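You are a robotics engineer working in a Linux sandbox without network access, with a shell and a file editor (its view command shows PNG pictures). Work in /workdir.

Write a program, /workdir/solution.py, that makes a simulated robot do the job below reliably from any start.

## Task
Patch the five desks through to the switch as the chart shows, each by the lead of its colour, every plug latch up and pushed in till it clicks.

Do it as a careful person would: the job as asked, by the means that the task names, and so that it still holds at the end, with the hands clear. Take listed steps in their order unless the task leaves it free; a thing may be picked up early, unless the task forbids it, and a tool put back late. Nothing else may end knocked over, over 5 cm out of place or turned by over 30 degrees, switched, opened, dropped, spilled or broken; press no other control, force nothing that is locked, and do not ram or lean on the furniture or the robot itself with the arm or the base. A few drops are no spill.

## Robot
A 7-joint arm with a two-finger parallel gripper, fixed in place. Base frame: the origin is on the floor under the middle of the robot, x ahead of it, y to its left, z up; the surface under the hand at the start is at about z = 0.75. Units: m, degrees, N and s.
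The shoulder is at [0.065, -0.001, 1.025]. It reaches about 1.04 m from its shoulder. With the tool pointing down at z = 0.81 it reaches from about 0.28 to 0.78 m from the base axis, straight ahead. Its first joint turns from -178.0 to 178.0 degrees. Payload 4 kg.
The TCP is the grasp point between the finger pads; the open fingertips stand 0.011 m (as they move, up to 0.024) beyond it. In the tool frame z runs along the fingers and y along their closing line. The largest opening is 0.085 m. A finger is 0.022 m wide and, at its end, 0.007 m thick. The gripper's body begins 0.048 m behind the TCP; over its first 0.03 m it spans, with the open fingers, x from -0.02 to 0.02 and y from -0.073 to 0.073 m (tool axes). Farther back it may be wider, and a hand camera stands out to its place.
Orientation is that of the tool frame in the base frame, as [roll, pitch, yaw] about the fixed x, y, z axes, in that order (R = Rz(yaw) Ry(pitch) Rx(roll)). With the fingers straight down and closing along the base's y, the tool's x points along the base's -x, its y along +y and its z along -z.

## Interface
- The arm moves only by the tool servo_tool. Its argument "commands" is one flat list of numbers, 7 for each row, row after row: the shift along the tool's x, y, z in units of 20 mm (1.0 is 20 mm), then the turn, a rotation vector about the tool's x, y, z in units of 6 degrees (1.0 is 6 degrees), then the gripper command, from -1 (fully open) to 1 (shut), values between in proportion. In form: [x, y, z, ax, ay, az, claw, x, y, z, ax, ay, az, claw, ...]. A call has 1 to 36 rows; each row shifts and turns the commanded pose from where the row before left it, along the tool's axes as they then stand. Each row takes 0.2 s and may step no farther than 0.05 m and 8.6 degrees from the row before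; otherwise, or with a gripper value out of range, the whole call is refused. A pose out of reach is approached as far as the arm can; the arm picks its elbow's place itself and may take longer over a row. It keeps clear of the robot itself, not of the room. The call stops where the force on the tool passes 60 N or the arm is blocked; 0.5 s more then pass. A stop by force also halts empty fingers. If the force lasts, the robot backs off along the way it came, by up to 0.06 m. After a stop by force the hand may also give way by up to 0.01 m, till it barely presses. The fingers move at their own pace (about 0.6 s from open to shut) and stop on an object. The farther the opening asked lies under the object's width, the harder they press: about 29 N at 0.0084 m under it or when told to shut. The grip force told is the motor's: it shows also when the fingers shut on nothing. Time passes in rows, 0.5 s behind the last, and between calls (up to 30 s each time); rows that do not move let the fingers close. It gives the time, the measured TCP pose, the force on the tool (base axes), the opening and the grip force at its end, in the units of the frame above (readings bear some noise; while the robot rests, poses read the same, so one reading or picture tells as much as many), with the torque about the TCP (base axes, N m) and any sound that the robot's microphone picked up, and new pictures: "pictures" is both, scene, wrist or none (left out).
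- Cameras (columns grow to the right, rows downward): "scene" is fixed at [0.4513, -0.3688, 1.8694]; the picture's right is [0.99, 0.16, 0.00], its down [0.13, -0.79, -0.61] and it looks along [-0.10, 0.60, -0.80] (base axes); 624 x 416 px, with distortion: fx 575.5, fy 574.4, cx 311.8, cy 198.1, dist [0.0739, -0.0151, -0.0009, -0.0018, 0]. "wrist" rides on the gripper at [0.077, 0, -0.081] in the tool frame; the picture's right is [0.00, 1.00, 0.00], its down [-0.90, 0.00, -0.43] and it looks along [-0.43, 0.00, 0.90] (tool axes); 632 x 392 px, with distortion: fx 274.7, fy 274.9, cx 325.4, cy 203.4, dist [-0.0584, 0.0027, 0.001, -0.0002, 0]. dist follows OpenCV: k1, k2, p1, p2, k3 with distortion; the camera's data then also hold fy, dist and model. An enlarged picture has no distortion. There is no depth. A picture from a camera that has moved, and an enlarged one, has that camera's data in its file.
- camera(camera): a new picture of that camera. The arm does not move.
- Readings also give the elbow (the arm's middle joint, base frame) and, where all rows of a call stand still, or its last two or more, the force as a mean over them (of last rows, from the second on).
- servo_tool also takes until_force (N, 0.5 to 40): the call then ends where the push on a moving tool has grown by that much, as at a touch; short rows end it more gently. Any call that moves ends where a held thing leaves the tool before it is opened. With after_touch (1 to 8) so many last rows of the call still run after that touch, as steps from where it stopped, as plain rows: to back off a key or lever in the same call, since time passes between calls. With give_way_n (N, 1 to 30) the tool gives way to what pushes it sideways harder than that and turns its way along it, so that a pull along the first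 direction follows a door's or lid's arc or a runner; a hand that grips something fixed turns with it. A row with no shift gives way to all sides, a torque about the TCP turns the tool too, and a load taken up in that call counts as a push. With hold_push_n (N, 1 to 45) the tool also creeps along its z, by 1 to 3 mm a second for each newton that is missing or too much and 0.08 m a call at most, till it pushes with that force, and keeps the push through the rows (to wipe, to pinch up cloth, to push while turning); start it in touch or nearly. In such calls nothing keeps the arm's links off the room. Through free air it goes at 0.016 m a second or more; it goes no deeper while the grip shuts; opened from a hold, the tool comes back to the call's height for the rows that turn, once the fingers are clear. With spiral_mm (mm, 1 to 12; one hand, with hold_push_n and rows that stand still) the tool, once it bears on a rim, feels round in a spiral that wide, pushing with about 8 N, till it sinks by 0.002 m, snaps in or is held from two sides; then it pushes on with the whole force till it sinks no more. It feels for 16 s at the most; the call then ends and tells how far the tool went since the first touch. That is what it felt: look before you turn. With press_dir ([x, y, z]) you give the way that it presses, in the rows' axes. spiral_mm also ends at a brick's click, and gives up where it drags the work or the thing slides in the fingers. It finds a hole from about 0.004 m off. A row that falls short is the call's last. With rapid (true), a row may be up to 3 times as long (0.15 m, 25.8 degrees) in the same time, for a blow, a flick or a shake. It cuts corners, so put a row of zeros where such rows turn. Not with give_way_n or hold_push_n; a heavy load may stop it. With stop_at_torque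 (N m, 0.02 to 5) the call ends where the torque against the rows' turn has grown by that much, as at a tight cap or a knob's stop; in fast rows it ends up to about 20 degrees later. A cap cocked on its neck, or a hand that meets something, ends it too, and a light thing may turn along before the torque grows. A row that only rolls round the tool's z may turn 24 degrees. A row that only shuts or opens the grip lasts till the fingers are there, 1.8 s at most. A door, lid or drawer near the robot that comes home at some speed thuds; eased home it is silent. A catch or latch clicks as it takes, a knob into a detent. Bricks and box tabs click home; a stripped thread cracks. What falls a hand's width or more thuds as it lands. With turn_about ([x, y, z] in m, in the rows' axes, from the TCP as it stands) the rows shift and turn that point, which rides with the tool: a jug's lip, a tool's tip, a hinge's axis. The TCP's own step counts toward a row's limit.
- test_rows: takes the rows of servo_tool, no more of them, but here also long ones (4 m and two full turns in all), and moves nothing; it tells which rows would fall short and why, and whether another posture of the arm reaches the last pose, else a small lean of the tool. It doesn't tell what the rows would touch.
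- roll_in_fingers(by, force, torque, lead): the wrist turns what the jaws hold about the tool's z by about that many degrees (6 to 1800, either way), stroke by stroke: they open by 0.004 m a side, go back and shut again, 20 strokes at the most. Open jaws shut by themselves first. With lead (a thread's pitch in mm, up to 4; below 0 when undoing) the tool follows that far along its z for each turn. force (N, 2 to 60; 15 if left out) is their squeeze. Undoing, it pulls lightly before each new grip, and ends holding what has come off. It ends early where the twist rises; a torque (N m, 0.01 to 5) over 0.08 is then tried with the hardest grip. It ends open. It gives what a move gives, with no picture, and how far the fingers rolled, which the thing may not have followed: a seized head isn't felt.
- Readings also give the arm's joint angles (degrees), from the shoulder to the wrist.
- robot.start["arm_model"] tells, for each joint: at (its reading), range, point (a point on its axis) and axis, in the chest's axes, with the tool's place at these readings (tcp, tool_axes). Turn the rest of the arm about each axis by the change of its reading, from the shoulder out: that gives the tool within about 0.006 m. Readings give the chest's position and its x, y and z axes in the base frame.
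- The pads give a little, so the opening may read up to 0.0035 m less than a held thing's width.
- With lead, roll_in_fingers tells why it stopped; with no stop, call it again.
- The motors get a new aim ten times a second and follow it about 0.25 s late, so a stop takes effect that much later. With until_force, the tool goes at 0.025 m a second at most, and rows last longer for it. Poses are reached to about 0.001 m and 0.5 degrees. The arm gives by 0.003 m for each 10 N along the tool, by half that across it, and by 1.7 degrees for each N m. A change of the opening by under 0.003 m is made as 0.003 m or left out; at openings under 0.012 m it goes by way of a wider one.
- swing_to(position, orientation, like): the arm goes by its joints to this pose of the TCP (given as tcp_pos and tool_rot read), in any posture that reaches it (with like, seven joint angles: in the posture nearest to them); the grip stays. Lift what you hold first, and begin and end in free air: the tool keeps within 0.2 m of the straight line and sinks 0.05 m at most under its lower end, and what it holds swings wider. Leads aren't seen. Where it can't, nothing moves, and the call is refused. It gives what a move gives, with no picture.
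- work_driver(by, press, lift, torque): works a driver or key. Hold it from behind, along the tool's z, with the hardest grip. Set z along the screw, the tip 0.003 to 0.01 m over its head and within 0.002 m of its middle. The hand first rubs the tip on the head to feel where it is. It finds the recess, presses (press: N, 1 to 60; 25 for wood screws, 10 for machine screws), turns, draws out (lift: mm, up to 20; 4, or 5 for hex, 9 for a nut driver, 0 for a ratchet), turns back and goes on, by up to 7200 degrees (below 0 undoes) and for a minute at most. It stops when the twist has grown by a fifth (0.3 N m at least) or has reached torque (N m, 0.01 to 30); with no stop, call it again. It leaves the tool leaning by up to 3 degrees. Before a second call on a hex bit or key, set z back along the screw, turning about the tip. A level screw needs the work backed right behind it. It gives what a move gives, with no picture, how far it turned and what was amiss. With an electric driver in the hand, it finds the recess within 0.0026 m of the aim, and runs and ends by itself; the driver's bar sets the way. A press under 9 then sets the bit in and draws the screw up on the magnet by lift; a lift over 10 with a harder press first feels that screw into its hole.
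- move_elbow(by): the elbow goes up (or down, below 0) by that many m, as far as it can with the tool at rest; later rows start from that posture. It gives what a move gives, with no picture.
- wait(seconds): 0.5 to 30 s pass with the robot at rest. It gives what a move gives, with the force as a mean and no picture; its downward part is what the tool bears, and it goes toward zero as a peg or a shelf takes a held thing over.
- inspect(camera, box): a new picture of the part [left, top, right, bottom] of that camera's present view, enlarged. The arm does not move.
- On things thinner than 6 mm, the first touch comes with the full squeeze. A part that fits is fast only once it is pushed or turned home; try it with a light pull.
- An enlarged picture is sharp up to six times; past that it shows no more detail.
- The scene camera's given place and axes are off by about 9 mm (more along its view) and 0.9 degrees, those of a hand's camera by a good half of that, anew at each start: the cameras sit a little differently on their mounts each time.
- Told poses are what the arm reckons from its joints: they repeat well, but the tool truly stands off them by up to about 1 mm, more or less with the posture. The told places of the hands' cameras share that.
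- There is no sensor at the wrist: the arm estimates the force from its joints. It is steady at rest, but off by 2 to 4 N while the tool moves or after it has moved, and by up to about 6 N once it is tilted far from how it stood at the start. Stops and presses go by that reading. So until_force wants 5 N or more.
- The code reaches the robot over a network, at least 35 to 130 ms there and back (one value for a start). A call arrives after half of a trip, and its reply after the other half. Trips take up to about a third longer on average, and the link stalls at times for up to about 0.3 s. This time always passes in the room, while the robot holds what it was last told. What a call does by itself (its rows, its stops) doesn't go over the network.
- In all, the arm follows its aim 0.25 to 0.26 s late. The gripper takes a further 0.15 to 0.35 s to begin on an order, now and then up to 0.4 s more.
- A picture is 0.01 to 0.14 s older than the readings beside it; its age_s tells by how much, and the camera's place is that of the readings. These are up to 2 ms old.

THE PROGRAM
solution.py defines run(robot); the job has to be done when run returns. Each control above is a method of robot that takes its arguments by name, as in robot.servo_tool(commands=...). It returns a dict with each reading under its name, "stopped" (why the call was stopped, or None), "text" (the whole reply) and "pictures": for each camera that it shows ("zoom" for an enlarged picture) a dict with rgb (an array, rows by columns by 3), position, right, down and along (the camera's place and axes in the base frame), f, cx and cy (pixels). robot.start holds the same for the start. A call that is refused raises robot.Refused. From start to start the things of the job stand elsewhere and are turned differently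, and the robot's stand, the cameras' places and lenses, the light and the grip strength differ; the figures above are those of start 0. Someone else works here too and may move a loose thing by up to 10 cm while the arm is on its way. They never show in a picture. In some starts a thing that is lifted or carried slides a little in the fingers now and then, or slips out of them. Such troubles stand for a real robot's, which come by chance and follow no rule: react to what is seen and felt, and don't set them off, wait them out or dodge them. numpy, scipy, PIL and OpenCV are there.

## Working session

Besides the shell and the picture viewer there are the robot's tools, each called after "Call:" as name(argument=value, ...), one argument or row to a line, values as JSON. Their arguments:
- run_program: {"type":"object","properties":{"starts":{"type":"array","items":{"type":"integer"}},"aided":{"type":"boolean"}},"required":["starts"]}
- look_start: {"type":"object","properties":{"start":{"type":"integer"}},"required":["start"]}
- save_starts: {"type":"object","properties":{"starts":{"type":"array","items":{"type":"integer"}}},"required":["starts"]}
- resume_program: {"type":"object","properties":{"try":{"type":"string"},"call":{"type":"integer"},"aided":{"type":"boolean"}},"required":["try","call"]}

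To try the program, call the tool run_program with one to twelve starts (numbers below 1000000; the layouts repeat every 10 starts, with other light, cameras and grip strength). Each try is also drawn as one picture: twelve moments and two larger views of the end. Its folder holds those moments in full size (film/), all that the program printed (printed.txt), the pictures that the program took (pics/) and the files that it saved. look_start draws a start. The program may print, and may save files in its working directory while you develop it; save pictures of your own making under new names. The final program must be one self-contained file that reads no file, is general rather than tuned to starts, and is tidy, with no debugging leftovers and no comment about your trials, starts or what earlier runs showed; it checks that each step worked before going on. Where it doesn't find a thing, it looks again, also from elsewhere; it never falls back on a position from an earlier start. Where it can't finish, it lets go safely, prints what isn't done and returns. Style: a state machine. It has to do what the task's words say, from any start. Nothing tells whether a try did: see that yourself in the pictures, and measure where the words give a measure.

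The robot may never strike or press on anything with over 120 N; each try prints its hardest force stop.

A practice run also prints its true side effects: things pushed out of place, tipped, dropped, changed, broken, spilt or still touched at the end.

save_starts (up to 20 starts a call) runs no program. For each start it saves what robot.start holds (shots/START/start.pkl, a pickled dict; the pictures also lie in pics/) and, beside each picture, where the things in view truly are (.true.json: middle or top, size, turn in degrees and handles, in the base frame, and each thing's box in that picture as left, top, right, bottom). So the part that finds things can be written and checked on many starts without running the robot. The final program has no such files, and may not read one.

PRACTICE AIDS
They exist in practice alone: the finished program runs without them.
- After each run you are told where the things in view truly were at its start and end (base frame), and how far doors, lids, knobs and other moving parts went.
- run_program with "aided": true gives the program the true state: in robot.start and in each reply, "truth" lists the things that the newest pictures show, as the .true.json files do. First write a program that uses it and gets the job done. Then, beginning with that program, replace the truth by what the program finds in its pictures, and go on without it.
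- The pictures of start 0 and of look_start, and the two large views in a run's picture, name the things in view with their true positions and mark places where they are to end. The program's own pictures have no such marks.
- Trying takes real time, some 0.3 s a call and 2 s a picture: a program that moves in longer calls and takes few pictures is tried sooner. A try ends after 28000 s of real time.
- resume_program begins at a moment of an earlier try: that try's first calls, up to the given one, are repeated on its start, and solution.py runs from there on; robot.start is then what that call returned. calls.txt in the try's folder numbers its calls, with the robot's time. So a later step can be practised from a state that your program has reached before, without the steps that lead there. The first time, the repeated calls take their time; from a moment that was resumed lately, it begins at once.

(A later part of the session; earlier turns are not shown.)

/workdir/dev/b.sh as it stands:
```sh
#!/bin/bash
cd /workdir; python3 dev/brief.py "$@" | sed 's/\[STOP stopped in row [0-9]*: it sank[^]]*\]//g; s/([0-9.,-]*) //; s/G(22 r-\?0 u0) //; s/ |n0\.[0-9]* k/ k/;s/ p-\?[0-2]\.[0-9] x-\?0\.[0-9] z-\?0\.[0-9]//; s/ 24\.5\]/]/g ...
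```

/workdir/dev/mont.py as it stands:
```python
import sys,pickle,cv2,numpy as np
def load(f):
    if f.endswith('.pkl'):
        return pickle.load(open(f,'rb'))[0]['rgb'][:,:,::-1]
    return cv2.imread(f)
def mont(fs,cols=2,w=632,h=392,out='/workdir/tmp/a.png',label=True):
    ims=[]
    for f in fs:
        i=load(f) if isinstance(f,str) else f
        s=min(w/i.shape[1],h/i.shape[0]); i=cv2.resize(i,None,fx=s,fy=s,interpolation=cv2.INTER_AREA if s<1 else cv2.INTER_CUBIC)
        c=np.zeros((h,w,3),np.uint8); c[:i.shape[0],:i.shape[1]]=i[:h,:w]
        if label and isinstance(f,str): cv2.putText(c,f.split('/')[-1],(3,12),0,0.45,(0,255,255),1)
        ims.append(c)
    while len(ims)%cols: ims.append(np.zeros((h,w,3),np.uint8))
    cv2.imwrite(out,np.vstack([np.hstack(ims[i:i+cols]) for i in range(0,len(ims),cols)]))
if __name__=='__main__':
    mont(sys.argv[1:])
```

```bash
cd /workdir && cat src/f_plug.py && cat src/b_arm.py
```

```text
BARE, HIDDEN = -1, -2
LINK = 4 * MM


class Palette:
    """Tells the leads apart by the hues that the chart gives them."""

    def __init__(self, white, hues):
        self.white, self.hues = white, np.array(hues)

    def classify(self, view):
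        """For each pixel the lead that it shows, or BARE."""
        hue, saturation, chroma = colour_of(cv2.GaussianBlur(view.rgb, (0, 0), 0.7), self.white)
        off = np.abs(wrap(hue[..., None] - self.hues))
        lead = off.argmin(2)
        # Green is the palest lead, and shadows tend to blue.
        least = np.where(np.abs(self.hues - 140) < 40, 0.2, 0.3)[lead]
        vivid = (off.min(2) < 30) & (saturation > least) & (chroma > 0.07)
        leads = np.full(lead.shape, BARE, np.int16)
        for k in range(len(self.hues)):
            own = np.where(vivid & (lead == k), chroma, 0)
            leads[own > 0.48 * cv2.dilate(own, np.ones((7, 7)))] = k
        return leads


def paint_hull(image, pixels, value):
    hull = cv2.convexHull(np.clip(pixels, -5000, 5000).round().astype(np.int32))
    cv2.fillConvexPoly(image, hull, value)


def block(middle, axes, low, high):
    """The eight corners of a cuboid that is given in local coordinates."""
    return middle + np.array([[x, y, z] for x in (low[0], high[0]) for y in (low[1], high[1])
                              for z in (low[2], high[2])]) @ axes.T


def patch(xs, ys):
    """A level grid of points, given in millimetres."""
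    return np.stack(np.meshgrid(xs, ys, [0.0], indexing="ij"), -1).reshape(-1, 3) * MM


@dataclass(eq=False)
class Plug:
    lead: int
    pos: np.ndarray
    axes: np.ndarray
    score: float = 0.0
    cable: np.ndarray = None
    unseen: float = 0.0

    @property
    def heading(self):
        return bearing(self.axes[:, 0])

    def at(self, x, y=0.0, z=0.0):
        return self.pos + self.axes @ [x, y, z]

    def hull(self, margin=0.0):
        return block(self.pos, self.axes, np.array([TAIL, -BOOT[1], -BOOT[2]]) - margin,
                     np.array([NOSE[0], BOOT[1], BOOT[2]]) + margin)


class Plan:
    """The table from above: which lead lies where."""

    def __init__(self, views, palette, bench, seated, middle, axes, reach, cell):
        self.bench, self.seated, self.seen_from = bench, seated, views[0].pos
        self.middle, self.axes, self.cell = bench.above(middle, 7 * MM), axes, cell
        xs, ys = (np.arange(-r, r, cell) for r in reach)
        self.corner = np.array([xs[0], ys[0]])
        points = grid(self.middle, axes[:, 0], xs, axes[:, 1], ys)
        self.leads = np.full(points.shape[:2], HIDDEN, np.int16)
        for view in views:
            leads = palette.classify(view)
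            for solid in [box.corners() for box in bench.boxes] + [plug.hull(1.5 * MM) for plug in seated]:
                paint_hull(leads, view.project(solid), HIDDEN)
            pixels = view.project(points).astype(np.float32)
            seen = cv2.remap(leads, pixels[..., 0], pixels[..., 1], cv2.INTER_NEAREST, borderValue=HIDDEN)
            self.leads = np.where(self.leads == HIDDEN, seen, self.leads)
        behind = (points - bench.middle) @ bench.axes[:, 0] > BOX_DEPTH
        self.leads[behind] = self.leads[[0, -1]] = self.leads[:, [0, -1]] = HIDDEN
        # Where two colours meet, they blend into specks of a third.
        self.solid = np.where(self.leads >= 0, BARE, self.leads)
        for lead in range(LEADS):
            parts, _ = ndimage.label(self.leads == lead)
            self.solid[(parts > 0) & (np.bincount(parts.ravel())[parts] * cell ** 2 > 50 * MM ** 2)] = lead

    def cells(self, points):
        return ((np.asarray(points) - self.middle) @ self.axes[:, :2] - self.corner) / self.cell

    def points(self, rows_and_columns):
        return self.middle + (self.corner + rows_and_columns[..., ::-1] * self.cell) @ self.axes[:, :2].T

    def parallax(self, point):
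        """How far a cable that lies on the table is from where the plan has it."""
        sight = point - self.seen_from
        return sight * [1, 1, 0] * (self.bench.table + CABLE_WIDTH / 2 - self.middle[2]) / sight[2]

    def lookup(self, points, image=None):
        image = self.leads if image is None else image
        column, row = np.moveaxis(np.round(self.cells(points)).astype(int), -1, 0)
        return image[np.clip(row, 0, image.shape[0] - 1), np.clip(column, 0, image.shape[1] - 1)]

    def mask(self, chosen, blur):
        return cv2.GaussianBlur(np.float32(chosen), (0, 0), blur / self.cell)

    def search(self, lead):
        """The plugs of one lead: a coloured boot, its tail behind, and no colour beside or ahead."""
        def share(xs, ys, image):
            return np.array([self.lookup(spots[:, None] + patch(xs, ys) @ level_axes(heading).T, image).mean(1)
                             for heading in headings])

        own = self.mask(self.leads == lead, 0.9 * MM)
        maybe = own + 0.5 * self.mask((self.leads != lead) & (self.leads >= 0), 0.9 * MM)
        size, stride = round(11 * MM / self.cell), round(1.5 * MM / self.cell)
        likely = (cv2.blur(maybe, (size, size)) > 0.62) & (cv2.blur(own, (2 * size, 2 * size)) > 0.2)
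        spots, headings = self.points(np.argwhere(likely[::stride, ::stride]) * stride), np.arange(0, 360, 5)
        if not len(spots):
            return []
        flanks = np.sort([0.5 * share((-9, -3, 3, 9), [side * 10], own) + 0.3 * share((-19, -23), [side * 6.5], own)
                          for side in (1, -1)], axis=0)
        scores = (share(range(-10, 11, 4), (-5.5, -2, 2, 5.5), maybe) + 0.4 * share(range(-30, -13, 3), (-1, 1), maybe)
                  - 0.5 * share((15.5, 19, 23, 27), (-4, 0, 4), own) - 0.8 * flanks[0] - 0.2 * flanks[1]) / 1.4
        plugs = []
        while scores.max() > 0.58:
            turn, spot = np.unravel_index(scores.argmax(), scores.shape)
            plugs.append(Plug(lead, spots[spot] - UP * MM, level_axes(headings[turn]), scores.max()))
            local = (spots - spots[spot]) @ plugs[-1].axes
            scores[:, (np.abs(local[:, 0]) < 24 * MM) & (np.abs(local[:, 1]) < 10 * MM)] = 0
        return plugs

    def trace(self, lead, start, heading=None):
        """The course of a cable from a point on it, followed under others, up to a boot or as far as it shows."""
        own, filled = self.mask(self.leads == lead, 1.5 * MM), self.mask(self.leads != BARE, 1.5 * MM)
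        gain = 1.3 * np.clip(2 * own - 0.6, 0, 1) + 1.1 * filled - 1.3
        boots = ndimage.distance_transform_edt(ndimage.distance_transform_edt(own > 0.5) * self.cell < 6.2 * MM) * self.cell < 5 * MM
        start, turns = np.append(start[:2], self.middle[2]), np.radians([-24, -13, -6, 0, 6, 13, 24])
        if heading is None:
            paths, angles = np.tile(start, (18, 1, 1)), np.radians(np.arange(0, 360, 20))
        else:
            paths = (start + np.outer(np.arange(-3, 4) * MM, level_axes(heading)[:, 1]))[:, None]
            angles = np.full(len(paths), math.radians(heading))
        scores, in_boot, best_score, best = np.zeros(len(paths)), np.zeros(len(paths)), 0, paths[3]
        for n in range(round(1.08 * CABLE_LENGTH / LINK)):
            parent = np.repeat(np.arange(len(paths)), len(turns))
            turn = np.tile(turns, len(paths))
            angles = angles[parent] + turn
            ends = paths[parent, -1] + LINK * np.column_stack([np.cos(angles), np.sin(angles), 0 * angles])
            in_boot = in_boot[parent] + ((in_boot[parent] > 0) | self.lookup(ends, boots) & (n > 6))
            scores = scores[parent] + self.lookup(ends, gain) - np.where(in_boot, 30, 3) * turn ** 2 - 100 * (in_boot > 6)
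            order = np.argsort(-scores)
            kinds = np.column_stack([ends[order, :2] / (2 * MM), angles[order] / 0.2]).round()
            keep = order[np.sort(np.unique(kinds, axis=0, return_index=True)[1])[:120]]
            paths = np.concatenate([paths[parent[keep]], ends[keep, None]], 1)
            angles, scores, in_boot = angles[keep], scores[keep], in_boot[keep]
            if scores[0] > best_score:
                best_score, best = scores[0], paths[0]
            if scores[0] < best_score - 25:
                break
            if n > 12:
                column, row = self.cells(paths[0, -12]).round().astype(int)
                spent = gain[max(row - 3, 0):max(row + 4, 0), max(column - 3, 0):max(column + 4, 0)]
                spent[:] = np.minimum(spent, -0.2)
        return best

    def whole_course(self, lead):
        """The course of a cable, traced both ways from its longest piece."""
        parts, count = ndimage.label(self.leads == lead)
        if not count:
            return []
        windows = ndimage.find_objects(parts)
        cells = np.argwhere(parts == 1 + max(range(count), key=lambda k: sum(side.stop - side.start for side in windows[k])))
        half = self.trace(lead, self.points(cells[len(cells) // 2]))
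        return half if len(half) < 13 else np.vstack([half[:-10:-1], self.trace(lead, half[-10], bearing(half[-13] - half[-9]))])

    def loose_plugs(self, lead):
        """The free ends of a lead, each with the course of its cable.  An end that doesn't look
        like a plug, as under other cables or over the table's edge, has the score zero."""
        def end_of(course, unseen):
            way = unit(course[-6] - course[-11])
            near = [p for p in plugs if np.linalg.norm(p.pos[:2] - course[-2, :2]) < 25 * MM and p.axes[:, 0] @ way > 0.5
                    and np.linalg.norm(course[-20:] - p.at(TAIL), axis=1).min() < 6 * MM]
            plug = near[0] if near else Plug(lead, self.bench.above(course[-3], BOOT[2]), level_axes(bearing(way)))
            tail = np.linalg.norm(course[-20:] - plug.at(TAIL), axis=1)[::-1].argmin()
            return Plug(lead, plug.pos, plug.axes, plug.score, course[::-1][tail:], 0 if near else max(unseen, 0))

        plugs = self.search(lead)
        ends = [plug for plug in self.seated if plug.lead == lead]
        seated = len(ends)
        for plug in plugs:
            if plug.score > 0.74 and len(ends) < 2:
                plug.cable = self.trace(lead, plug.at(TAIL), plug.heading + 180)
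                if len(plug.cable) > 12 or plug.score > 0.85:
                    ends.append(plug)
        if len(ends) < 2:
            course = self.trace(lead, ends[0].at(TAIL), ends[0].heading + 180) if ends else []
            whole = self.whole_course(lead) if len(course) * LINK < 0.85 * CABLE_LENGTH else []
            if len(whole) > len(course) + 10:
                backward = ends and np.linalg.norm(whole[-1] - ends[0].pos) < np.linalg.norm(whole[0] - ends[0].pos)
                course = whole[::-1] if backward else whole
            if len(course) > 24:
                unseen = (CABLE_LENGTH - len(course) * LINK) / (2 - len(ends))
                ends += [end_of(way, unseen) for way in (course, course[::-1])[:2 - len(ends)]]
        return ends[seated:]

    def on_top(self, plug, length=CABLE_LENGTH):
        """The leads whose colour shows on the plug or on that length of its cable, and HIDDEN if part of it can't be seen."""
        cable = plug.cable[:round(length / LINK) + 1]
        points = cable[:-1, None] + np.diff(cable, axis=0)[:, None] * np.arange(0, 1, MM / LINK)[:, None]
        leads = self.lookup(np.vstack([points.reshape(-1, 3), plug.pos + patch(range(-22, 31), [0]) @ plug.axes.T]), self.solid)
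        return {lead for lead in (HIDDEN, *range(LEADS)) if lead != plug.lead and (leads == lead).sum() > 2}

    def touching(self, lead):
        near = cv2.dilate(np.uint8(self.solid == lead), np.ones((round(9 * MM / self.cell),) * 2))
        return set(np.unique(self.solid[near > 0]).tolist())


def boot_shapes():
    """Points on the skin of the boot, of its tail and of the first bit of cable: three convex parts."""
    radius = 1.5 * MM
    ball = np.array([unit(np.array(v) - 1.0) for v in np.ndindex(3, 3, 3) if v != (1, 1, 1)]) * radius
    boot = (block(np.zeros(3), np.eye(3), radius - BOOT, BOOT - radius)[:, None] + ball).reshape(-1, 3)
    turn = np.linspace(0, 2 * np.pi, 16, endpoint=False)

    def ring(x, r):
        return np.column_stack([np.full(16, x), r * np.cos(turn), r * np.sin(turn)])

    return [boot, np.vstack([ring(-BOOT[0], 4.8 * MM), ring(TAIL, 3.2 * MM)]),
            np.vstack([ring(TAIL, 2.3 * MM), ring(TAIL - 12 * MM, 2.3 * MM)])]


BOOT_SHAPES = boot_shapes()


def outside(pixels, shape):
    """How far the pixels lie outside the convex hull of the shape; below zero inside."""
    hull = shape[cv2.convexHull(shape.astype(np.float32), returnPoints=False)[:, 0]]
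    edge = np.roll(hull, -1, 0) - hull
    normal = edge[:, ::-1] * [1, -1] / np.linalg.norm(edge, axis=1, keepdims=True)
    return (pixels @ normal.T - (hull * normal).sum(1)).max(1)


def fit_plug(view, leads, guess, spread, reach=2.5 * MM, nose=None, start=None):
    """Fits the plug's outline to that of its colour in the picture.  `spread` is how far the guess
    may be off (three shifts, three turns, in its own axes); `nose` may give the pixel of the middle
    of its tip's upper edge.  The score is the share of the boot's outline that the picture bears out."""
    def posed(x):
        return Plug(guess.lead, guess.at(*x[:3]), guess.axes @ Rotation.from_rotvec(x[3:6]).as_matrix())

    def distances(x, pixels):
        plug = posed(x)
        return np.min([outside(pixels, view.project(plug.pos + s @ plug.axes.T)) for s in BOOT_SHAPES], 0) * pixel + x[6]

    def residuals(x, pixels, limit):
        misses = np.tanh(distances(x, pixels) / limit) * limit / (0.2 * MM) * math.sqrt(pixel / (8 * MM))
        parts = [misses, x[:6] / spread, [x[6] / (0.3 * MM)]]
        if nose is not None:
            parts.append((view.project(posed(x).at(NOSE[0], 0, NOSE[2])) - nose) * pixel / (0.07 * MM))
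        return np.concatenate(parts)

    own = np.uint8(leads == guess.lead)
    outlines, _ = cv2.findContours(cv2.morphologyEx(own, cv2.MORPH_CLOSE, np.ones((3, 3))), cv2.RETR_LIST, cv2.CHAIN_APPROX_NONE)
    if not outlines:
        return Plug(guess.lead, guess.pos, guess.axes)
    rim = np.concatenate(outlines)[:, 0]
    foreign = cv2.dilate(np.uint8((leads >= 0) & (leads != guess.lead)), np.ones((5, 5)))
    rim = rim[(foreign[rim[:, 1], rim[:, 0]] == 0) & (rim > 0).all(1) & (rim < np.array(own.shape[::-1]) - 1).all(1)].astype(float)
    pixel = (guess.pos - view.pos) @ view.axes[:, 2] / view.f
    x = np.zeros(7)
    if start is not None:
        x[:6] = *((start.pos - guess.pos) @ guess.axes), *Rotation.from_matrix(guess.axes.T @ start.axes).as_rotvec()
    for limit in (reach, reach / 2, 0.6 * MM):
        near = rim[np.abs(distances(x, rim)) < 1.5 * limit]
        x = least_squares(residuals, x, args=(near, limit), x_scale=[MM, MM, MM, 0.05, 0.05, 0.05, MM], max_nfev=12).x
    plug = posed(x)
    outline = cv2.convexHull(view.project(plug.pos + BOOT_SHAPES[0] @ plug.axes.T).astype(np.float32))
    on_boot = np.abs(outside(rim, outline[:, 0].astype(float)) * pixel + x[6]) < 0.5 * MM
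    plug.score = on_boot.sum() / cv2.arcLength(outline, True)
    return plug


def latch_notch(view, leads, plug):
    """How deep the grey latch reaches into the boot's colour, seen from above."""
    xs, ys = np.arange(6, 16, 0.1) * MM, np.array([-4.5, -4, -3.5, -1, 0, 1, 3.5, 4, 4.5]) * MM
    own = view.sample(grid(plug.at(0, 0, BOOT[2]), plug.axes[:, 0], xs, plug.axes[:, 1], ys), np.float32(leads == plug.lead))
    front = np.array([xs[np.nonzero(row > 0.5)[0][-1]] if row.max() > 0.5 else xs[0] for row in own])
    left, middle, right = np.median(front.reshape(3, 3), 1)
    return min(left, right) - middle


def nose_tip(view, plug):
    """The middle of the tip's upper edge in the picture, where it stands out against a dark box."""
    grey = view.rgb.mean(2)
    top, (ahead, left, _) = plug.at(0, 0, NOSE[2]), plug.axes.T
    steps, inside = np.arange(-3.5, 3.5, 0.05) * MM, np.arange(-4.5, 4.6, 0.5) * MM
    profile = view.sample(grid(top, ahead, NOSE[0] + steps, left, inside), grey).mean(0)
    if profile[:20].mean() < 1.4 * profile.min():
        return None
    tip = NOSE[0] + edge_between(ndimage.gaussian_filter1d(profile, 2), steps)
    steps, inside = np.arange(-1.2, 1.2, 0.03) * MM, tip - np.arange(1, 4, 0.25) * MM
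    corners = []
    for side in (left, -left):
        profile = view.sample(grid(top, side, NOSE[1] + steps, ahead, inside), grey).mean(0)
        corners.append(top + ahead * tip + side * (NOSE[1] + edge_between(ndimage.gaussian_filter1d(profile, 2), steps)))
    return view.project(np.mean(corners, 0))


def locate_jack(view, box, index):
    """The middle of the jack's opening in this picture, or None if it isn't there to be seen."""
    def pattern(y, z):
        frame = (np.abs(y) < FRAME_SIZE[0] / 2) & (np.abs(z + JACK_HEIGHT - FRAME_HEIGHT) < FRAME_SIZE[1] / 2)
        opening = (np.abs(y) < 6.55 * MM) & (np.abs(z) < 4.55 * MM)
        notch = (np.abs(y) < 2.85 * MM) & (np.abs(z - 6.6 * MM) < 1.3 * MM)
        return cv2.GaussianBlur(np.float32(frame & ~opening & ~notch), (0, 0), 1.5)

    cell, play = 0.1 * MM, 40
    ys, zs = np.arange(-75 - play, 76 + play) * cell, np.arange(-20 - play, 119 + play) * cell
    seen = view.sample(grid(box.port(index), box.axes[:, 1], ys, UP, zs), np.log(view.rgb.mean(2) + 8))
    likeness = cv2.matchTemplate(seen, pattern(*np.meshgrid(ys[play:-play], zs[play:-play])), cv2.TM_CCOEFF_NORMED)
    _, best, _, (column, row) = cv2.minMaxLoc(likeness)
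    return box.port(index) + (box.axes[:, 1] * (column - play) + UP * (row - play)) * cell if best > 0.6 else None


class Arm:
    """Absolute moves on top of the robot's relative rows."""

    def __init__(self, robot):
        self.robot = robot
        self.claw = -1.0
        self.heard = ""
        self.note(robot.start)
        self.aim_here()

    def note(self, reply):
        self.pos = np.array(reply["tcp_pos"], float)
        self.axes = Rotation.from_euler("xyz", reply["tool_rot"], degrees=True).as_matrix()
        self.force = np.array(reply["contact_force"], float)
        self.gap = reply["finger_gap"]
        self.joints = reply["joint angles"]
        self.stopped = reply["stopped"]
        self.fell_short = any(key.startswith("out of reach") for key in reply)
        self.heard += str(reply.get("heard") or "")

    def aim_here(self):
        self.aim, self.aim_axes = self.pos.copy(), self.axes.copy()

    @property
    def heading(self):
        return bearing(self.aim_axes[:, 1]) - 90

    @property
    def lean(self):
        z = self.aim_axes[:, 2]
        return math.degrees(math.atan2(z @ level_axes(self.heading)[:, 0], -z[2]))

    def follow(self, poses, rest=1, **options):
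        """Runs through the poses, one row each.  True if nothing stopped the move."""
        while poses:
            batch, poses = poses[:34], poses[34:]
            rows, pos, axes = [], self.aim, self.aim_axes
            for to, to_axes in batch:
                turn = Rotation.from_matrix(axes.T @ to_axes).as_rotvec(degrees=True)
                rows += [*(axes.T @ (to - pos) / 0.02), *(turn / 6), self.claw]
                pos, axes = to, to_axes
            if not poses:
                rows += [0, 0, 0, 0, 0, 0, self.claw] * rest
            self.note(self.robot.servo_tool(commands=[float(r) for r in rows], **options))
            if self.stopped and "row's line" in self.stopped:
                way = unit(pos - self.aim + 1e-9)
                self.aim = self.aim + way * ((self.pos - self.aim) @ way)
                if not np.allclose(axes, self.aim_axes, atol=0.01):
                    self.aim_axes = self.axes.copy()
                return False
            if self.stopped or self.fell_short:
                self.aim_here()
                return False
            self.aim, self.aim_axes = pos.copy(), axes.copy()
        if np.linalg.norm(self.force) < 6:
            # The commanded pose isn't reported; unloaded readings scatter round it.
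            slip = Rotation.from_matrix(self.aim_axes.T @ self.axes).as_rotvec()
            self.aim = self.aim + 0.3 * (self.pos - self.aim)
            self.aim_axes = self.aim_axes @ Rotation.from_rotvec(0.3 * slip).as_matrix()
        return True

    def line(self, to, axes=None, step=0.03, **options):
        """A straight move, with at most a small turn."""
        axes = self.aim_axes if axes is None else axes
        turn = Rotation.from_matrix(self.aim_axes.T @ axes).as_rotvec()
        n = max(1, math.ceil(np.linalg.norm(to - self.aim) / step),
                math.ceil(math.degrees(np.linalg.norm(turn)) / 5))
        return self.follow([(self.aim + (to - self.aim) * s,
                             self.aim_axes @ Rotation.from_rotvec(turn * s).as_matrix())
                            for s in np.arange(1, n + 1) / n], **options)

    def turn_to(self, to, heading):
        """The turn to that pose which doesn't pass the heading that faces the robot."""
        before, after = bearing(self.aim - SHOULDER), bearing(to - SHOULDER)
        return wrap(heading - after) - wrap(self.heading - before) + wrap(after - before)

    def travel(self, to, heading, lean=0.0, step=0.04, spin=7.5, **options):
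        """A move with any turn."""
        turn, tilt = self.turn_to(to, heading), lean - self.lean
        roll = Rotation.from_matrix(tool_axes(self.heading, self.lean).T @ self.aim_axes)
        angle = math.hypot(turn, tilt) + math.degrees(roll.magnitude())
        n = max(1, math.ceil(np.linalg.norm(to - self.aim) / step), math.ceil(angle / spin))
        return self.follow([(self.aim + (to - self.aim) * s,
                             tool_axes(self.heading + turn * s, self.lean + tilt * s)
                             @ Rotation.from_rotvec(roll.as_rotvec() * (1 - s)).as_matrix())
                            for s in np.arange(1, n + 1) / n], rest=2, **options)

    def rise_to(self, z, step=0.03):
        return self.aim[2] >= z or self.line(np.append(self.aim[:2], z), step=step, rest=0)

    def touch(self, way, force=6.0):
        """Moves along `way` till it meets something.  True if it did."""
        return not self.line(self.aim + way, step=4 * MM, rest=0, until_force=force)

    def open_to(self, gap):
        claw = 1 - 2 * gap / FULL_GAP
        if claw != self.claw:
            self.claw = claw
            self.follow([(self.aim, self.aim_axes)], rest=0)

    def press(self, way, force, rows, **options):
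        """Pushes along `way` (base axes) with a steady force."""
        if self.follow([(self.aim, self.aim_axes)] * rows, rest=0, hold_push_n=force,
                       press_dir=[float(v) for v in self.aim_axes.T @ way], **options):
            self.aim = self.aim + way * ((self.pos - self.aim - GIVE * self.force) @ way)

    def relax(self, way):
        """Takes a push along `way` off."""
        self.line(self.aim + way * (GIVE * self.force @ way), step=6 * MM)

    def reset_posture(self):
        """Elbow up, and the last joint mid-range when the camera is behind the fingers."""
        azimuth = bearing(self.pos - SHOULDER)
        first = 1 if self.joints[2] > 0 else -1
        for reach, height, lean in ((0.42, 1.12, 0), (0.5, 1.15, 20), (0.35, 1.2, 10), (0.58, 1.25, 50)):
            for side in (first, -first):
                pos = SHOULDER * [1, 1, 0] + level_axes(azimuth) @ [reach, 0, height]
                rot = Rotation.from_matrix(tool_axes(azimuth, lean)).as_euler("xyz", degrees=True)
                like = [azimuth + side * 20, 25, side * 30, 85, side * 160, -75, 0]
                try:
                    self.note(self.robot.swing_to(position=pos.tolist(), orientation=rot.tolist(), like=like))
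                except self.robot.Refused:
                    continue
                self.aim_here()
                if self.joints[5] < 0:
                    return True
        return False

    def raise_elbow(self):
        try:
            self.note(self.robot.move_elbow(by=0.3))
        except self.robot.Refused:
            pass
```

```bash
cd /workdir && W=150 dev/b.sh 024_start100 024_start102 024_start112 | cut -c1-170; cat dev/ov.py dev/t17.py
```

```text
===== 024_start100
 [shunt 2 [-83.6 337.7 ] [-90.2 480.2  26.8] 0 20 [-97.4 209.9 -55.4 211.9]] [shunt 0 [ -27.2 -284.6  ] [-209.4 -509.8  ] -28 0 [ -82.7 -267.6 -123.6 
80 ora>012; 107 ora>6; 137 gre>010; 163 gre>3; 192 red>009; 220 red>4 0 G(19 r0 u0) LOW OK
247 yel>2; 274 yel>007 85 None t90 >PICK
276 TOW yel>007 85 tow [-131.3 -146.3] SWING [-144. -133.6] 25 g4.0
291 yel>007 90 None >PICK
293 TOW yel>007 90 tow [-168.8 -203.2] PULL [-227.6 -352.] 13 g3.1
308 yel>007 90 None >PICK
310 TOW yel>007 90 tow [-168.4 -214.6] PULL [-219.3 -366.3] 13 g3.1
325 yel>007 95 None >PICK
327 TOW yel>007 95 tow [-168.2 -217.1] PULL [-220.5 -368.3] 12 g3.7
342 yel>007 95 None >PICK
344 TOW yel>007 95 tow [-167.6 -214.] PULL [-218.6 -365.7] 12 g3.7
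359 yel>007 95 None >PICK
361 TOW yel>007 95 tow [-166.1 -206.9] PULL [-224.9 -355.7] 11 g3.1
376 yel>007 95 None >PICK
378 TOW yel>007 95 tow [-167. -202.9] PULL [-246.3 -142.] -29 g3.7
393 yel>007 85 None >PICK
395 TOW yel>007 85 tow [-193.4 -179.] PULL [-249.4 -121.8] -24 g3.7
410 yel>007 80 None >PICK
412 TOW yel>007 80 tow [-231.7 -156.7] PULL [ -89.9 -398.1] 63 g3.7
427 blu>1 140 None >PICK
429 blu>008 135 None >PICK
431 SHU blu>1 140 [shunt 1 [-274.8 -438.4  ] [-199.9 -520.3  ] 13 0 [-265.6 -259.2 -277.9 -268.2]]
444 blu>1 155 G(22 r-0 u42) |a0.68 p1.6 x1.0 z4.0 k0.9 t90 m-4 >ENTER m1  sp9 P17! S-0.0k2.0
476 TOW blu>008 -126 s0.00 tow [-282.9 -116.7] PULL [-115.2 132.] 34 g3.1 [unhook [-131.2   88.5  202.1] [-0.1 -3.7 -2.8]]
498 TOW blu>008 -150 s0.00 tow [-288.4 38.1] PULL [ -69.2 -136.2] -13 g2.8
514 TOW blu>008 -180 s0.00 tow [-296.7 -79.1] PULL [-179.4 -355.2] -16 g2.8 [unhook [-180.3 -348.4  123.2] [ 1.7  6.6 -1.7]]
535 TOW blu>008 -140 tow [-299.8 -280.5] SWING [-210.8 -344.2] 25 g3.7 SHORT
553 blu>008; 584 TOW yel>007 -175 tow [ -24. -299.8] PULL [-186.9 -415.7] -54 h2 g1.2 CHECKS [time 1628.1 calls 614 rounds 29]
===== 024_start102
 [shunt 0 [ -99.7 -393.4  ] [-263.8 -504.8  ] -21 0 [-117.5 -278.3  -91.  -293. ]] [shunt 1 [-158.6 -361.7  ] [-260.1 -498.2  ] -19 0 [-227.3 -225.3 -
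66 ora>012; 94 ora>6 -50 |a0.61 p-6.2 x-0.1 z-0.8 k1.2 m8 P17! S0.1k1.7
123 red>009; 150 gre>010 -70 None >PICK
152 gre>3; 178 gre>010 -10 None >PICK
180 TOW gre>010 -10 tow [-121.2 47.8] PULL [-229. 166.] -5 g3.6
196 gre>010 60 G(19 r0 u0) LOW OK
223 red>4 25 None >PICK
225 TOW red>4 25 tow [-107.1 60.8] PULL [-220. 101.6] 0 g4.0
241 red>4; 271 yel>2 95 |a0.60 k1.1 m1  sp10 P17! S-2.0k1.8(s0.60) >REGRIP >PUSH P17 P24 P31 P38 [unhook [-22.9 -93.2  50.1] [-1.3  0.1 -1.5]] S-2.4k2.2(s0.52) [
331 blu>1 135 G(19 r0 u0) h6 OK
358 TOW blu>008 165 tow [-300.6 -69.3] SWING [-224.6 58.2] 0 g4.0
375 blu>008 L; 402 yel>007 -5 s0.78 cov LOW [held back [-112.   -54.9   99.9] [ 0.9 -1.9 -3.2]] [held back [-113.9   26.   124.8] [ 1.9 -6.6 -4. ]] [held back [-134.
426 yel>007 25 k-1.3 t81 g18.1
442 TOW yel>007 25 tow [-193.8 -128.1] SWING [-206.5 -166.3] 0 g3.6
459 yel>007 5 k-2.9 t79 g18.1
476 TOW yel>007 5 tow [-180.4 -201.9] SWING [-205.8 -227.5] 0 g8.0
489 yel>007 5 k-3.1 t79 g18.1
506 TOW yel>007 5 tow [-191. -191.6] SWING [-216.4 -217.2] 0 g3.2
523 yel>007 -5 k-2.8 t79 g18.1
540 TOW yel>007 -5 tow [-220.2 -203.7] SWING [-245.6 -229.2] 0 g8.0
553 yel>007 -5 k-2.8 t79 g18.1
570 TOW yel>007 -5 tow [-227.8 -192.9] SWING [-253.2 -218.4] 0 g3.2
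587 yel>007 -5 k-2.9 t78 g18.1 CHECKS [time 1500.3 calls 621 rounds 29]
===== 024_start112
 [shunt 0 [ -99.2 -390.4  ] [-264.7 -501.2  ] -21 0 [-118.1 -275.8  -91.6 -290.5]]
41 ora>012; 69 ora>6; 98 red>009; 124 gre>010 -70 None >PICK
126 gre>3; 152 gre>010 -10 None >PICK
154 TOW gre>010 -10 tow [-122.8 49.] PULL [-144.6 227.6] -31 g4.0
170 gre>010 15 k1.0 None t74 >PICK
172 TOW gre>010 15 tow [-109.4 192.4] PULL [-207.6 261.3] -4 h4 g0.0
184 gre>010 20 G(22 r8 u0) t78 LOW |a0.84 p10.1 x0.8 z2.2 k0.7 t79 m8 P17! S-0.5k1.9
211 red>4 35 G(19 r13 u0) g15.2 LOW OK
240 blu>1; 266 yel>2; 293 blu>008 L; 319 yel>007 15 k-3.4 t105 h6 LOW >TURN_O
339 yel>007 125 k-0.3 t92 g12.0 >TURN_O
363 yel>007 85 k-0.4 t83 >TURN_O
390 yel>007 75 k-0.4 t79 >TURN_O
414 yel>007 45 k-1.2 t83 g18.0
431 TOW yel>007 45 tow [-177.5 250.4] SWING [-202.9 275.9] 0 h4 g3.6
448 yel>007 35 k-1.2 t83 g18.4
465 TOW yel>007 35 tow [-179.9 278.4] SWING [-205.3 303.9] 0
475 yel>007 35 k-1.3 t83 g18.4
492 TOW yel>007 35 tow [-188.2 268.9] SWING [-213.7 294.3] 0 h4 g3.6
509 yel>007 40 k-1.2 t83 g18.4
526 TOW yel>007 40 tow [-211.9 274.1] SWING [-237.3 299.5] 0
536 yel>007 40 k-1.1 t84 g18.4
553 TOW yel>007 45 tow [-212. 269.6] SWING [-237.4 295.1] 0 h4 g2.4
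570 yel>007 50 k-1.0 t83 g18.4
587 TOW yel>007 50 tow [-232.8 271.1] SWING [-258.2 296.5] 0 h5 g0.4 CHECKS [time 1576.7 calls 617 rounds 29]
# montage of the overviews of a run (table plane rectified), or of given call numbers
exec(open('/workdir/dev/lib.py').read())
run=sys.argv[1];P=pics(run);m,B,pal=cal(run)
if len(sys.argv)>2 and sys.argv[2][0].isdigit():
    ns=[int(a) for a in sys.argv[2:]];sel=[p for p in P if p['n'] in ns];mont([tagged(bgr(p['pic']['rgb']),p['n']) for p in sel],min(3,len(sel)) if len(sel)!=4 else 2,*( (632,392) if len(sel) in(1,2,4) else (500,310)))
elif len(sys.argv)>2:
    sel=[p for p in P if p['tag']==sys.argv[2]];mont([tagged(bgr(p['pic']['rgb']),p['n']) for p in sel][:16],4,400,248)
else:
    sel=[p for p in P if p['tag'] in('CHOOSE','RETIRE','CHECK') and p['pic']['f']<300]
    mid=(B[0].foot+B[1].foot)/2;A=B[0].axes
    g=grid(mid+UP*0.007,-A[:,1],np.arange(-0.4,0.4,0.001),-A[:,0],np.arange(-0.04,0.36,0.001))
    mont([tagged(bgr(View(p['pic'],m).sample(g)*1.2),p['n']) for p in sel][:18],3,560,280)
# rectified overviews: RUN:k (k-th overview, negative from the end) ...
exec(open('/workdir/dev/lib.py').read())
ims=[]
for a in sys.argv[1:]:
    run,ks=a.split(':');P=pics(run);m,B,pal=cal(run)
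    sel=[p for p in P if p['tag'] in('CHOOSE','RETIRE','CHECK','SORT') and p['pic']['f']<300]
    mid=(B[0].foot+B[1].foot)/2;A=B[0].axes
    g=grid(mid+UP*0.007,-A[:,1],np.arange(-0.66,0.66,0.0016),-A[:,0],np.arange(-0.05,0.40,0.0016))
    r=np.linalg.norm((g-SHOULDER)[...,:2],axis=-1)
    for k in ks.split(','):
        p=sel[int(k)] if abs(int(k))<20 else min(sel,key=lambda p:abs(p['n']-int(k)));im=bgr(View(p['pic'],m).sample(g)*1.25);im[np.abs(r-0.705)<0.001]=(255,0,255)
        ims.append(tagged(im,f"{run[-2:]}:{p['n']}"))
mont(ims,2,825,282)
```

```bash
cd /workdir && python3 dev/t17.py 024_start100:0,40,80,245,272,290,375,425 && cat dev/lib.py
```

```text
import glob,pickle,sys,time,json
sys.path.insert(0,'/workdir/dev')
from mont import mont
for f in sorted(glob.glob('/workdir/src/*.py')): exec(compile(open(f).read(),f,'exec'))
def log(run):
    out=[]
    for name in sorted(glob.glob(f'/workdir/runs/{run}/log*.pkl')):
        f=open(name,'rb')
        while True:
            try: out.append(pickle.load(f))
            except Exception: break
    return out
def pics(run):
    L=log(run);out=[];last=None
    for n,name,k,tag,rep in L:
        if 'tcp_pos' in rep:last=rep
        for c,p in (rep.get('pictures') or {}).items(): out.append(dict(n=n,tag=tag,pic=p,rep=last,truth=rep.get('truth')))
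    return out
def cal(run):
    d=pickle.load(open(f'/workdir/runs/{run}/cal.pkl','rb'));return d[0],[Box(*x) for x in d[1]]
def bgr(a): return np.clip(a,0,255).astype(np.uint8)[:,:,::-1].copy()
COL=[(0,200,230),(200,80,20),(30,30,200),(60,160,40),(0,120,255)]
def draw_plan(pl,plugs=()):
    im=np.full(pl.leads.shape+(3,),200,np.uint8);im[pl.leads==HIDDEN]=60
    for k in range(5):im[pl.leads==k]=COL[k]
    for p in plugs:
        q=pl.cells([p.at(x,y) for x,y in((-BOOT[0],-BOOT[1]),(BOOT[0],-BOOT[1]),(NOSE[0],0),(BOOT[0],BOOT[1]),(-BOOT[0],BOOT[1]))])
        cv2.polylines(im,[q.round().astype(np.int32)],True,(0,0,0))
    im=np.ascontiguousarray(im.transpose(1,0,2)[::-1,::-1])
    return im
def draw_plug(im,v,p,col=(0,255,255)):
    for s in BOOT_SHAPES+[block(np.zeros(3),np.eye(3),[BOOT[0],-NOSE[1],NOSE[2]],NOSE)]:
        h=cv2.convexHull(v.project(p.pos+s@p.axes.T).astype(np.float32))
        cv2.polylines(im,[(h*16).astype(np.int32)],True,col,1,cv2.LINE_AA,4)
    return im
def cal(run):
    d=pickle.load(open(f'/workdir/runs/{run}/cal.pkl','rb'));return d[0],[Box(*x) for x in d[1]],(Palette(d[2],d[3]) if len(d)>2 else None)
def tagged(im,t):
    im=im.copy();cv2.putText(im,str(t),(4,22),0,0.8,(0,0,0),4);cv2.putText(im,str(t),(4,22),0,0.8,(0,255,255),2);return im
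def states(run):
    out=[];f=open(f'/workdir/runs/{run}/states.pkl','rb')
    while True:
        try: out.append(pickle.load(f))
        except Exception: return out
def rot(rep): return Rotation.from_euler('xyz',rep['tool_rot'],degrees=True).as_matrix()
np.set_printoptions(precision=2,suppress=True,linewidth=200)
def load_ov(name):
    d=pickle.load(open(f'/workdir/tmp/ov/{name}.pkl','rb'));B=[Box(*b) for b in d['B']];pal=Palette(*d['pal'])
    socks=[Socket(l,B[b],k,'',f) for l,b,k,f,_ in d['socks']];vs=[View(p,d['m']) for p in d['pics']]
    bench=Bench(B);bench.survey_table(vs[-1])
    side=round(((vs[-1].pos-bench.middle)@bench.axes)[1]/0.15)*0.15
    pl=Plan(vs,pal,bench,[s.seat() for s in socks if s.filled],bench.spot(-0.15,side),bench.axes,(0.24,0.55),MM)
    T={k:[t for t in d['truth'] or [] if t['name']==colour_name(pal.hues[k])+' plug' and t['centre'][2]<0.777] for k in range(5)}
    return pl,socks,T,vs
def top(vs,B,half=0.45):
    mid=(B[0].foot+B[1].foot)/2;A=B[0].axes
    g=grid(mid+UP*0.007,-A[:,1],np.arange(-half,half,0.001),-A[:,0],np.arange(-0.04,0.36,0.001));im=np.zeros(g.shape,np.float32)
    for v in vs[::-1]:
        ok=v.shows(g);im[ok]=v.sample(g)[ok]
    return bgr(im*1.2),lambda p:np.stack([half*1e3-(np.asarray(p)-mid)@A[:,1]*1e3,40-(np.asarray(p)-mid)@A[:,0]*1e3],-1)
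def mark(im,px,p,col=(255,0,255)):
    cv2.polylines(im,[px([p.at(x,y) for x,y in((-BOOT[0],-BOOT[1]),(BOOT[0],-BOOT[1]),(NOSE[0],0),(BOOT[0],BOOT[1]),(-BOOT[0],BOOT[1]))]).round().astype(np.int32)],True,col)
    if p.cable is not None and len(p.cable): cv2.polylines(im,[px(p.cable).round().astype(np.int32)],False,(255,255,255))
```

View /workdir/tmp/a.png

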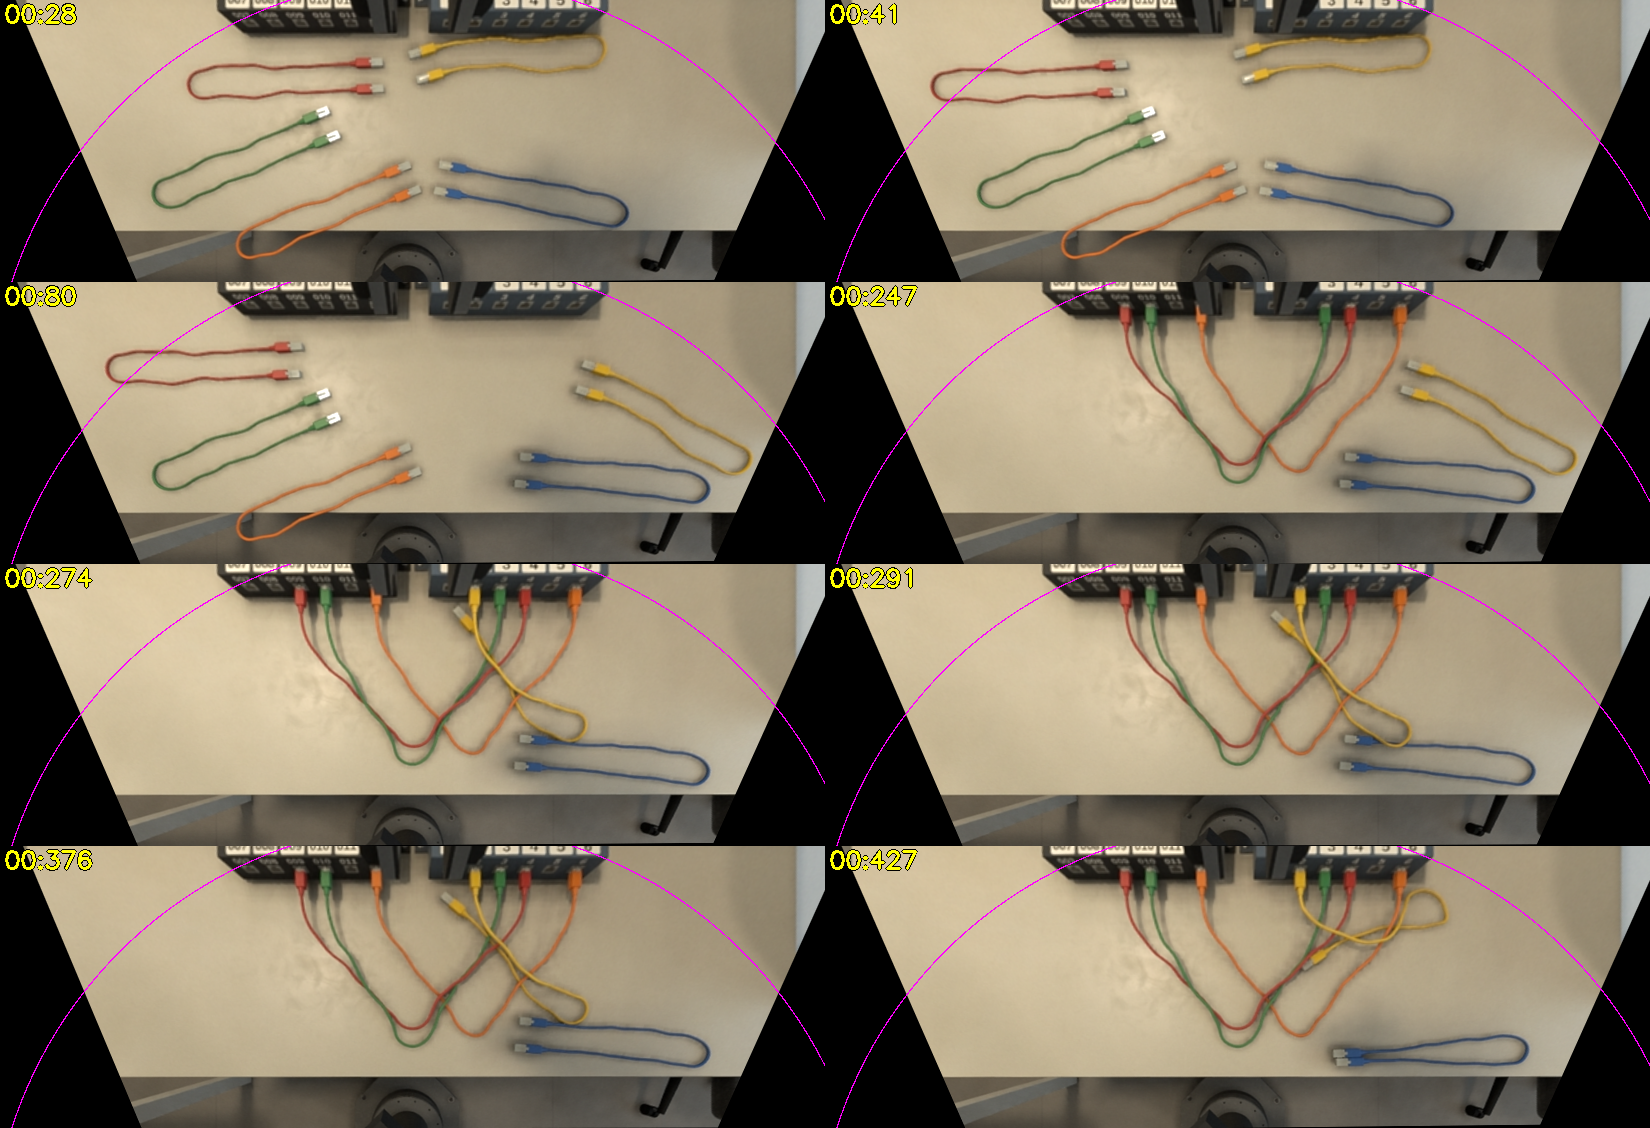

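```bash
cd /workdir && cat dev/calls.py | head -20; python3 dev/calls.py 024_start100 293 307 | cut -c1-210; python3 dev/t17.py 024_start102:0,66,241,271,331,402,426,459,587 024_start112:319
```

```text
exec(open('/workdir/dev/lib.py').read())
L=log(sys.argv[1]);a,b=int(sys.argv[2]),int(sys.argv[3]);m,B,pal=cal(sys.argv[1]);A=B[0].axes;mid=(B[0].foot+B[1].foot)/2
for n,name,k,tag,r in L:
    if a<=n<=b and 'tcp_pos' in r:
        print(n,tag,name,len(k.get('commands',[]))//7,{x:(np.round(y,2).tolist()) for x,y in k.items() if x!='commands'},'t',r['time_s'],np.round((r['tcp_pos']-mid)@A*1e3,1),r['tool_rot'],'F',np.round(r['contact_force']@A,1),'T',r['torque'],'gap',r['finger_gap'],r['grip_force'],'q',r['joint angles'],r.get('heard') or '',(r['stopped'] or '')[:60])
294 TOW servo_tool 8 {} t 695.8 [-168.4 -205.7  100.3] [179.9, 0.1, -66.5] F [-0.8  1.1  0.2] T [-0.06, -0.05, -0.02] gap 0.017 0.1 q [-11.9, 55.4, -66.2, 92.9, -126.3, -68.9, 47.0]  
295 TOW servo_tool 1 {} t 696.6 [-168.2 -205.7  100.3] [179.8, 0.1, -66.6] F [-0.6  1.1  0.2] T [-0.09, -0.04, -0.01] gap 0.017 0.0 q [-11.8, 55.4, -66.2, 92.8, -126.3, -68.9, 47.0]  
296 TOW servo_tool 3 {} t 697.8 [-167.5 -206.2   64.1] [179.8, 0.1, -66.5] F [-1.8  1.6  0.9] T [-0.07, -0.39, 0.19] gap 0.017 0.1 q [-10.9, 58.2, -63.4, 94.6, -123.3, -65.2, 45.1]  
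297 TOW servo_tool 14 {'until_force': 7} t 701.1 [-167.9 -206.    24.1] [179.8, 0.1, -66.6] F [-0.7  0.   1.4] T [-0.02, 0.05, 0.03] gap 0.017 0.1 q [-9.7, 61.3, -60.1, 96.1, -119.7, -61.0, 42.8]  stopped in ro
298 TOW servo_tool 1 {} t 702.0 [-167.9 -206.2   24.1] [179.9, 0.1, -66.6] F [-0.3 -0.4  0.7] T [-0.01, 0.11, 0.04] gap 0.017 0.0 q [-9.7, 61.3, -60.1, 96.1, -119.7, -60.9, 42.8]  
299 TOW servo_tool 1 {} t 703.2 [-167.9 -206.2   24. ] [179.8, 0.1, -66.5] F [-0.6 -0.4 -0.3] T [0.05, 0.08, -0.01] gap 0.0031 30.2 q [-9.7, 61.3, -60.1, 96.1, -119.7, -60.9, 42.8]  
300 TOW servo_tool 4 {'until_force': 9} t 704.9 [-169.  -203.7   42.6] [-179.8, -0.2, -66.5] F [-1.3  0.5 -1.2] T [-0.08, -0.17, -0.02] gap 0.0031 30.6 q [-9.9, 59.3, -61.3, 96.3, -121.2, -62.2, 43.0]  
301 TOW servo_tool 18 {'until_force': 9} t 706.8 [-172.7 -216.3   43.3] [-179.7, 0.3, -64.6] F [ 1.1  2.7 -0.5] T [0.1, -0.22, 0.02] gap 0.0031 31.1 q [-12.0, 59.6, -61.8, 96.1, -121.1, -62.2, 46.8]  stopped in
302 TOW servo_tool 6 {'until_force': 6.0} t 708.8 [-171.2 -215.6   24.3] [-179.5, 0.5, -64.6] F [0.1 2.2 1. ] T [0.11, -0.28, 0.03] gap 0.0031 31.2 q [-11.4, 61.2, -60.3, 96.7, -119.4, -60.1, 45.6]  stopped in 
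303 TOW servo_tool 1 {} t 710.0 [-172.2 -215.8   24.2] [-179.5, 0.5, -64.6] F [-2.1  0.9 -0.6] T [0.19, -0.25, 0.03] gap 0.017 0.1 q [-11.5, 61.1, -60.3, 96.9, -119.3, -60.0, 45.6]  
304 CHOOSE servo_tool 5 {'until_force': 11} t 715.3 [-172.5 -215.9  129.1] [179.8, 0.5, -64.6] F [-0.4  0.1 -0.8] T [0.11, -0.08, -0.21] gap 0.017 0.0 q [-13.7, 52.9, -67.4, 91.0, -129.6, -71.4, 52.6]  
305 CHOOSE servo_tool 12 {'until_force': 11} t 728.7 [-164.9   -0.1  349.7] [179.7, -5.7, -134.9] F [-1.8 -1.2 -0.8] T [0.24, 0.09, -0.07] gap 0.017 0.1 q [20.1, 32.9, -54.5, 64.6, -156.2, -99.6, -22.9]  
```

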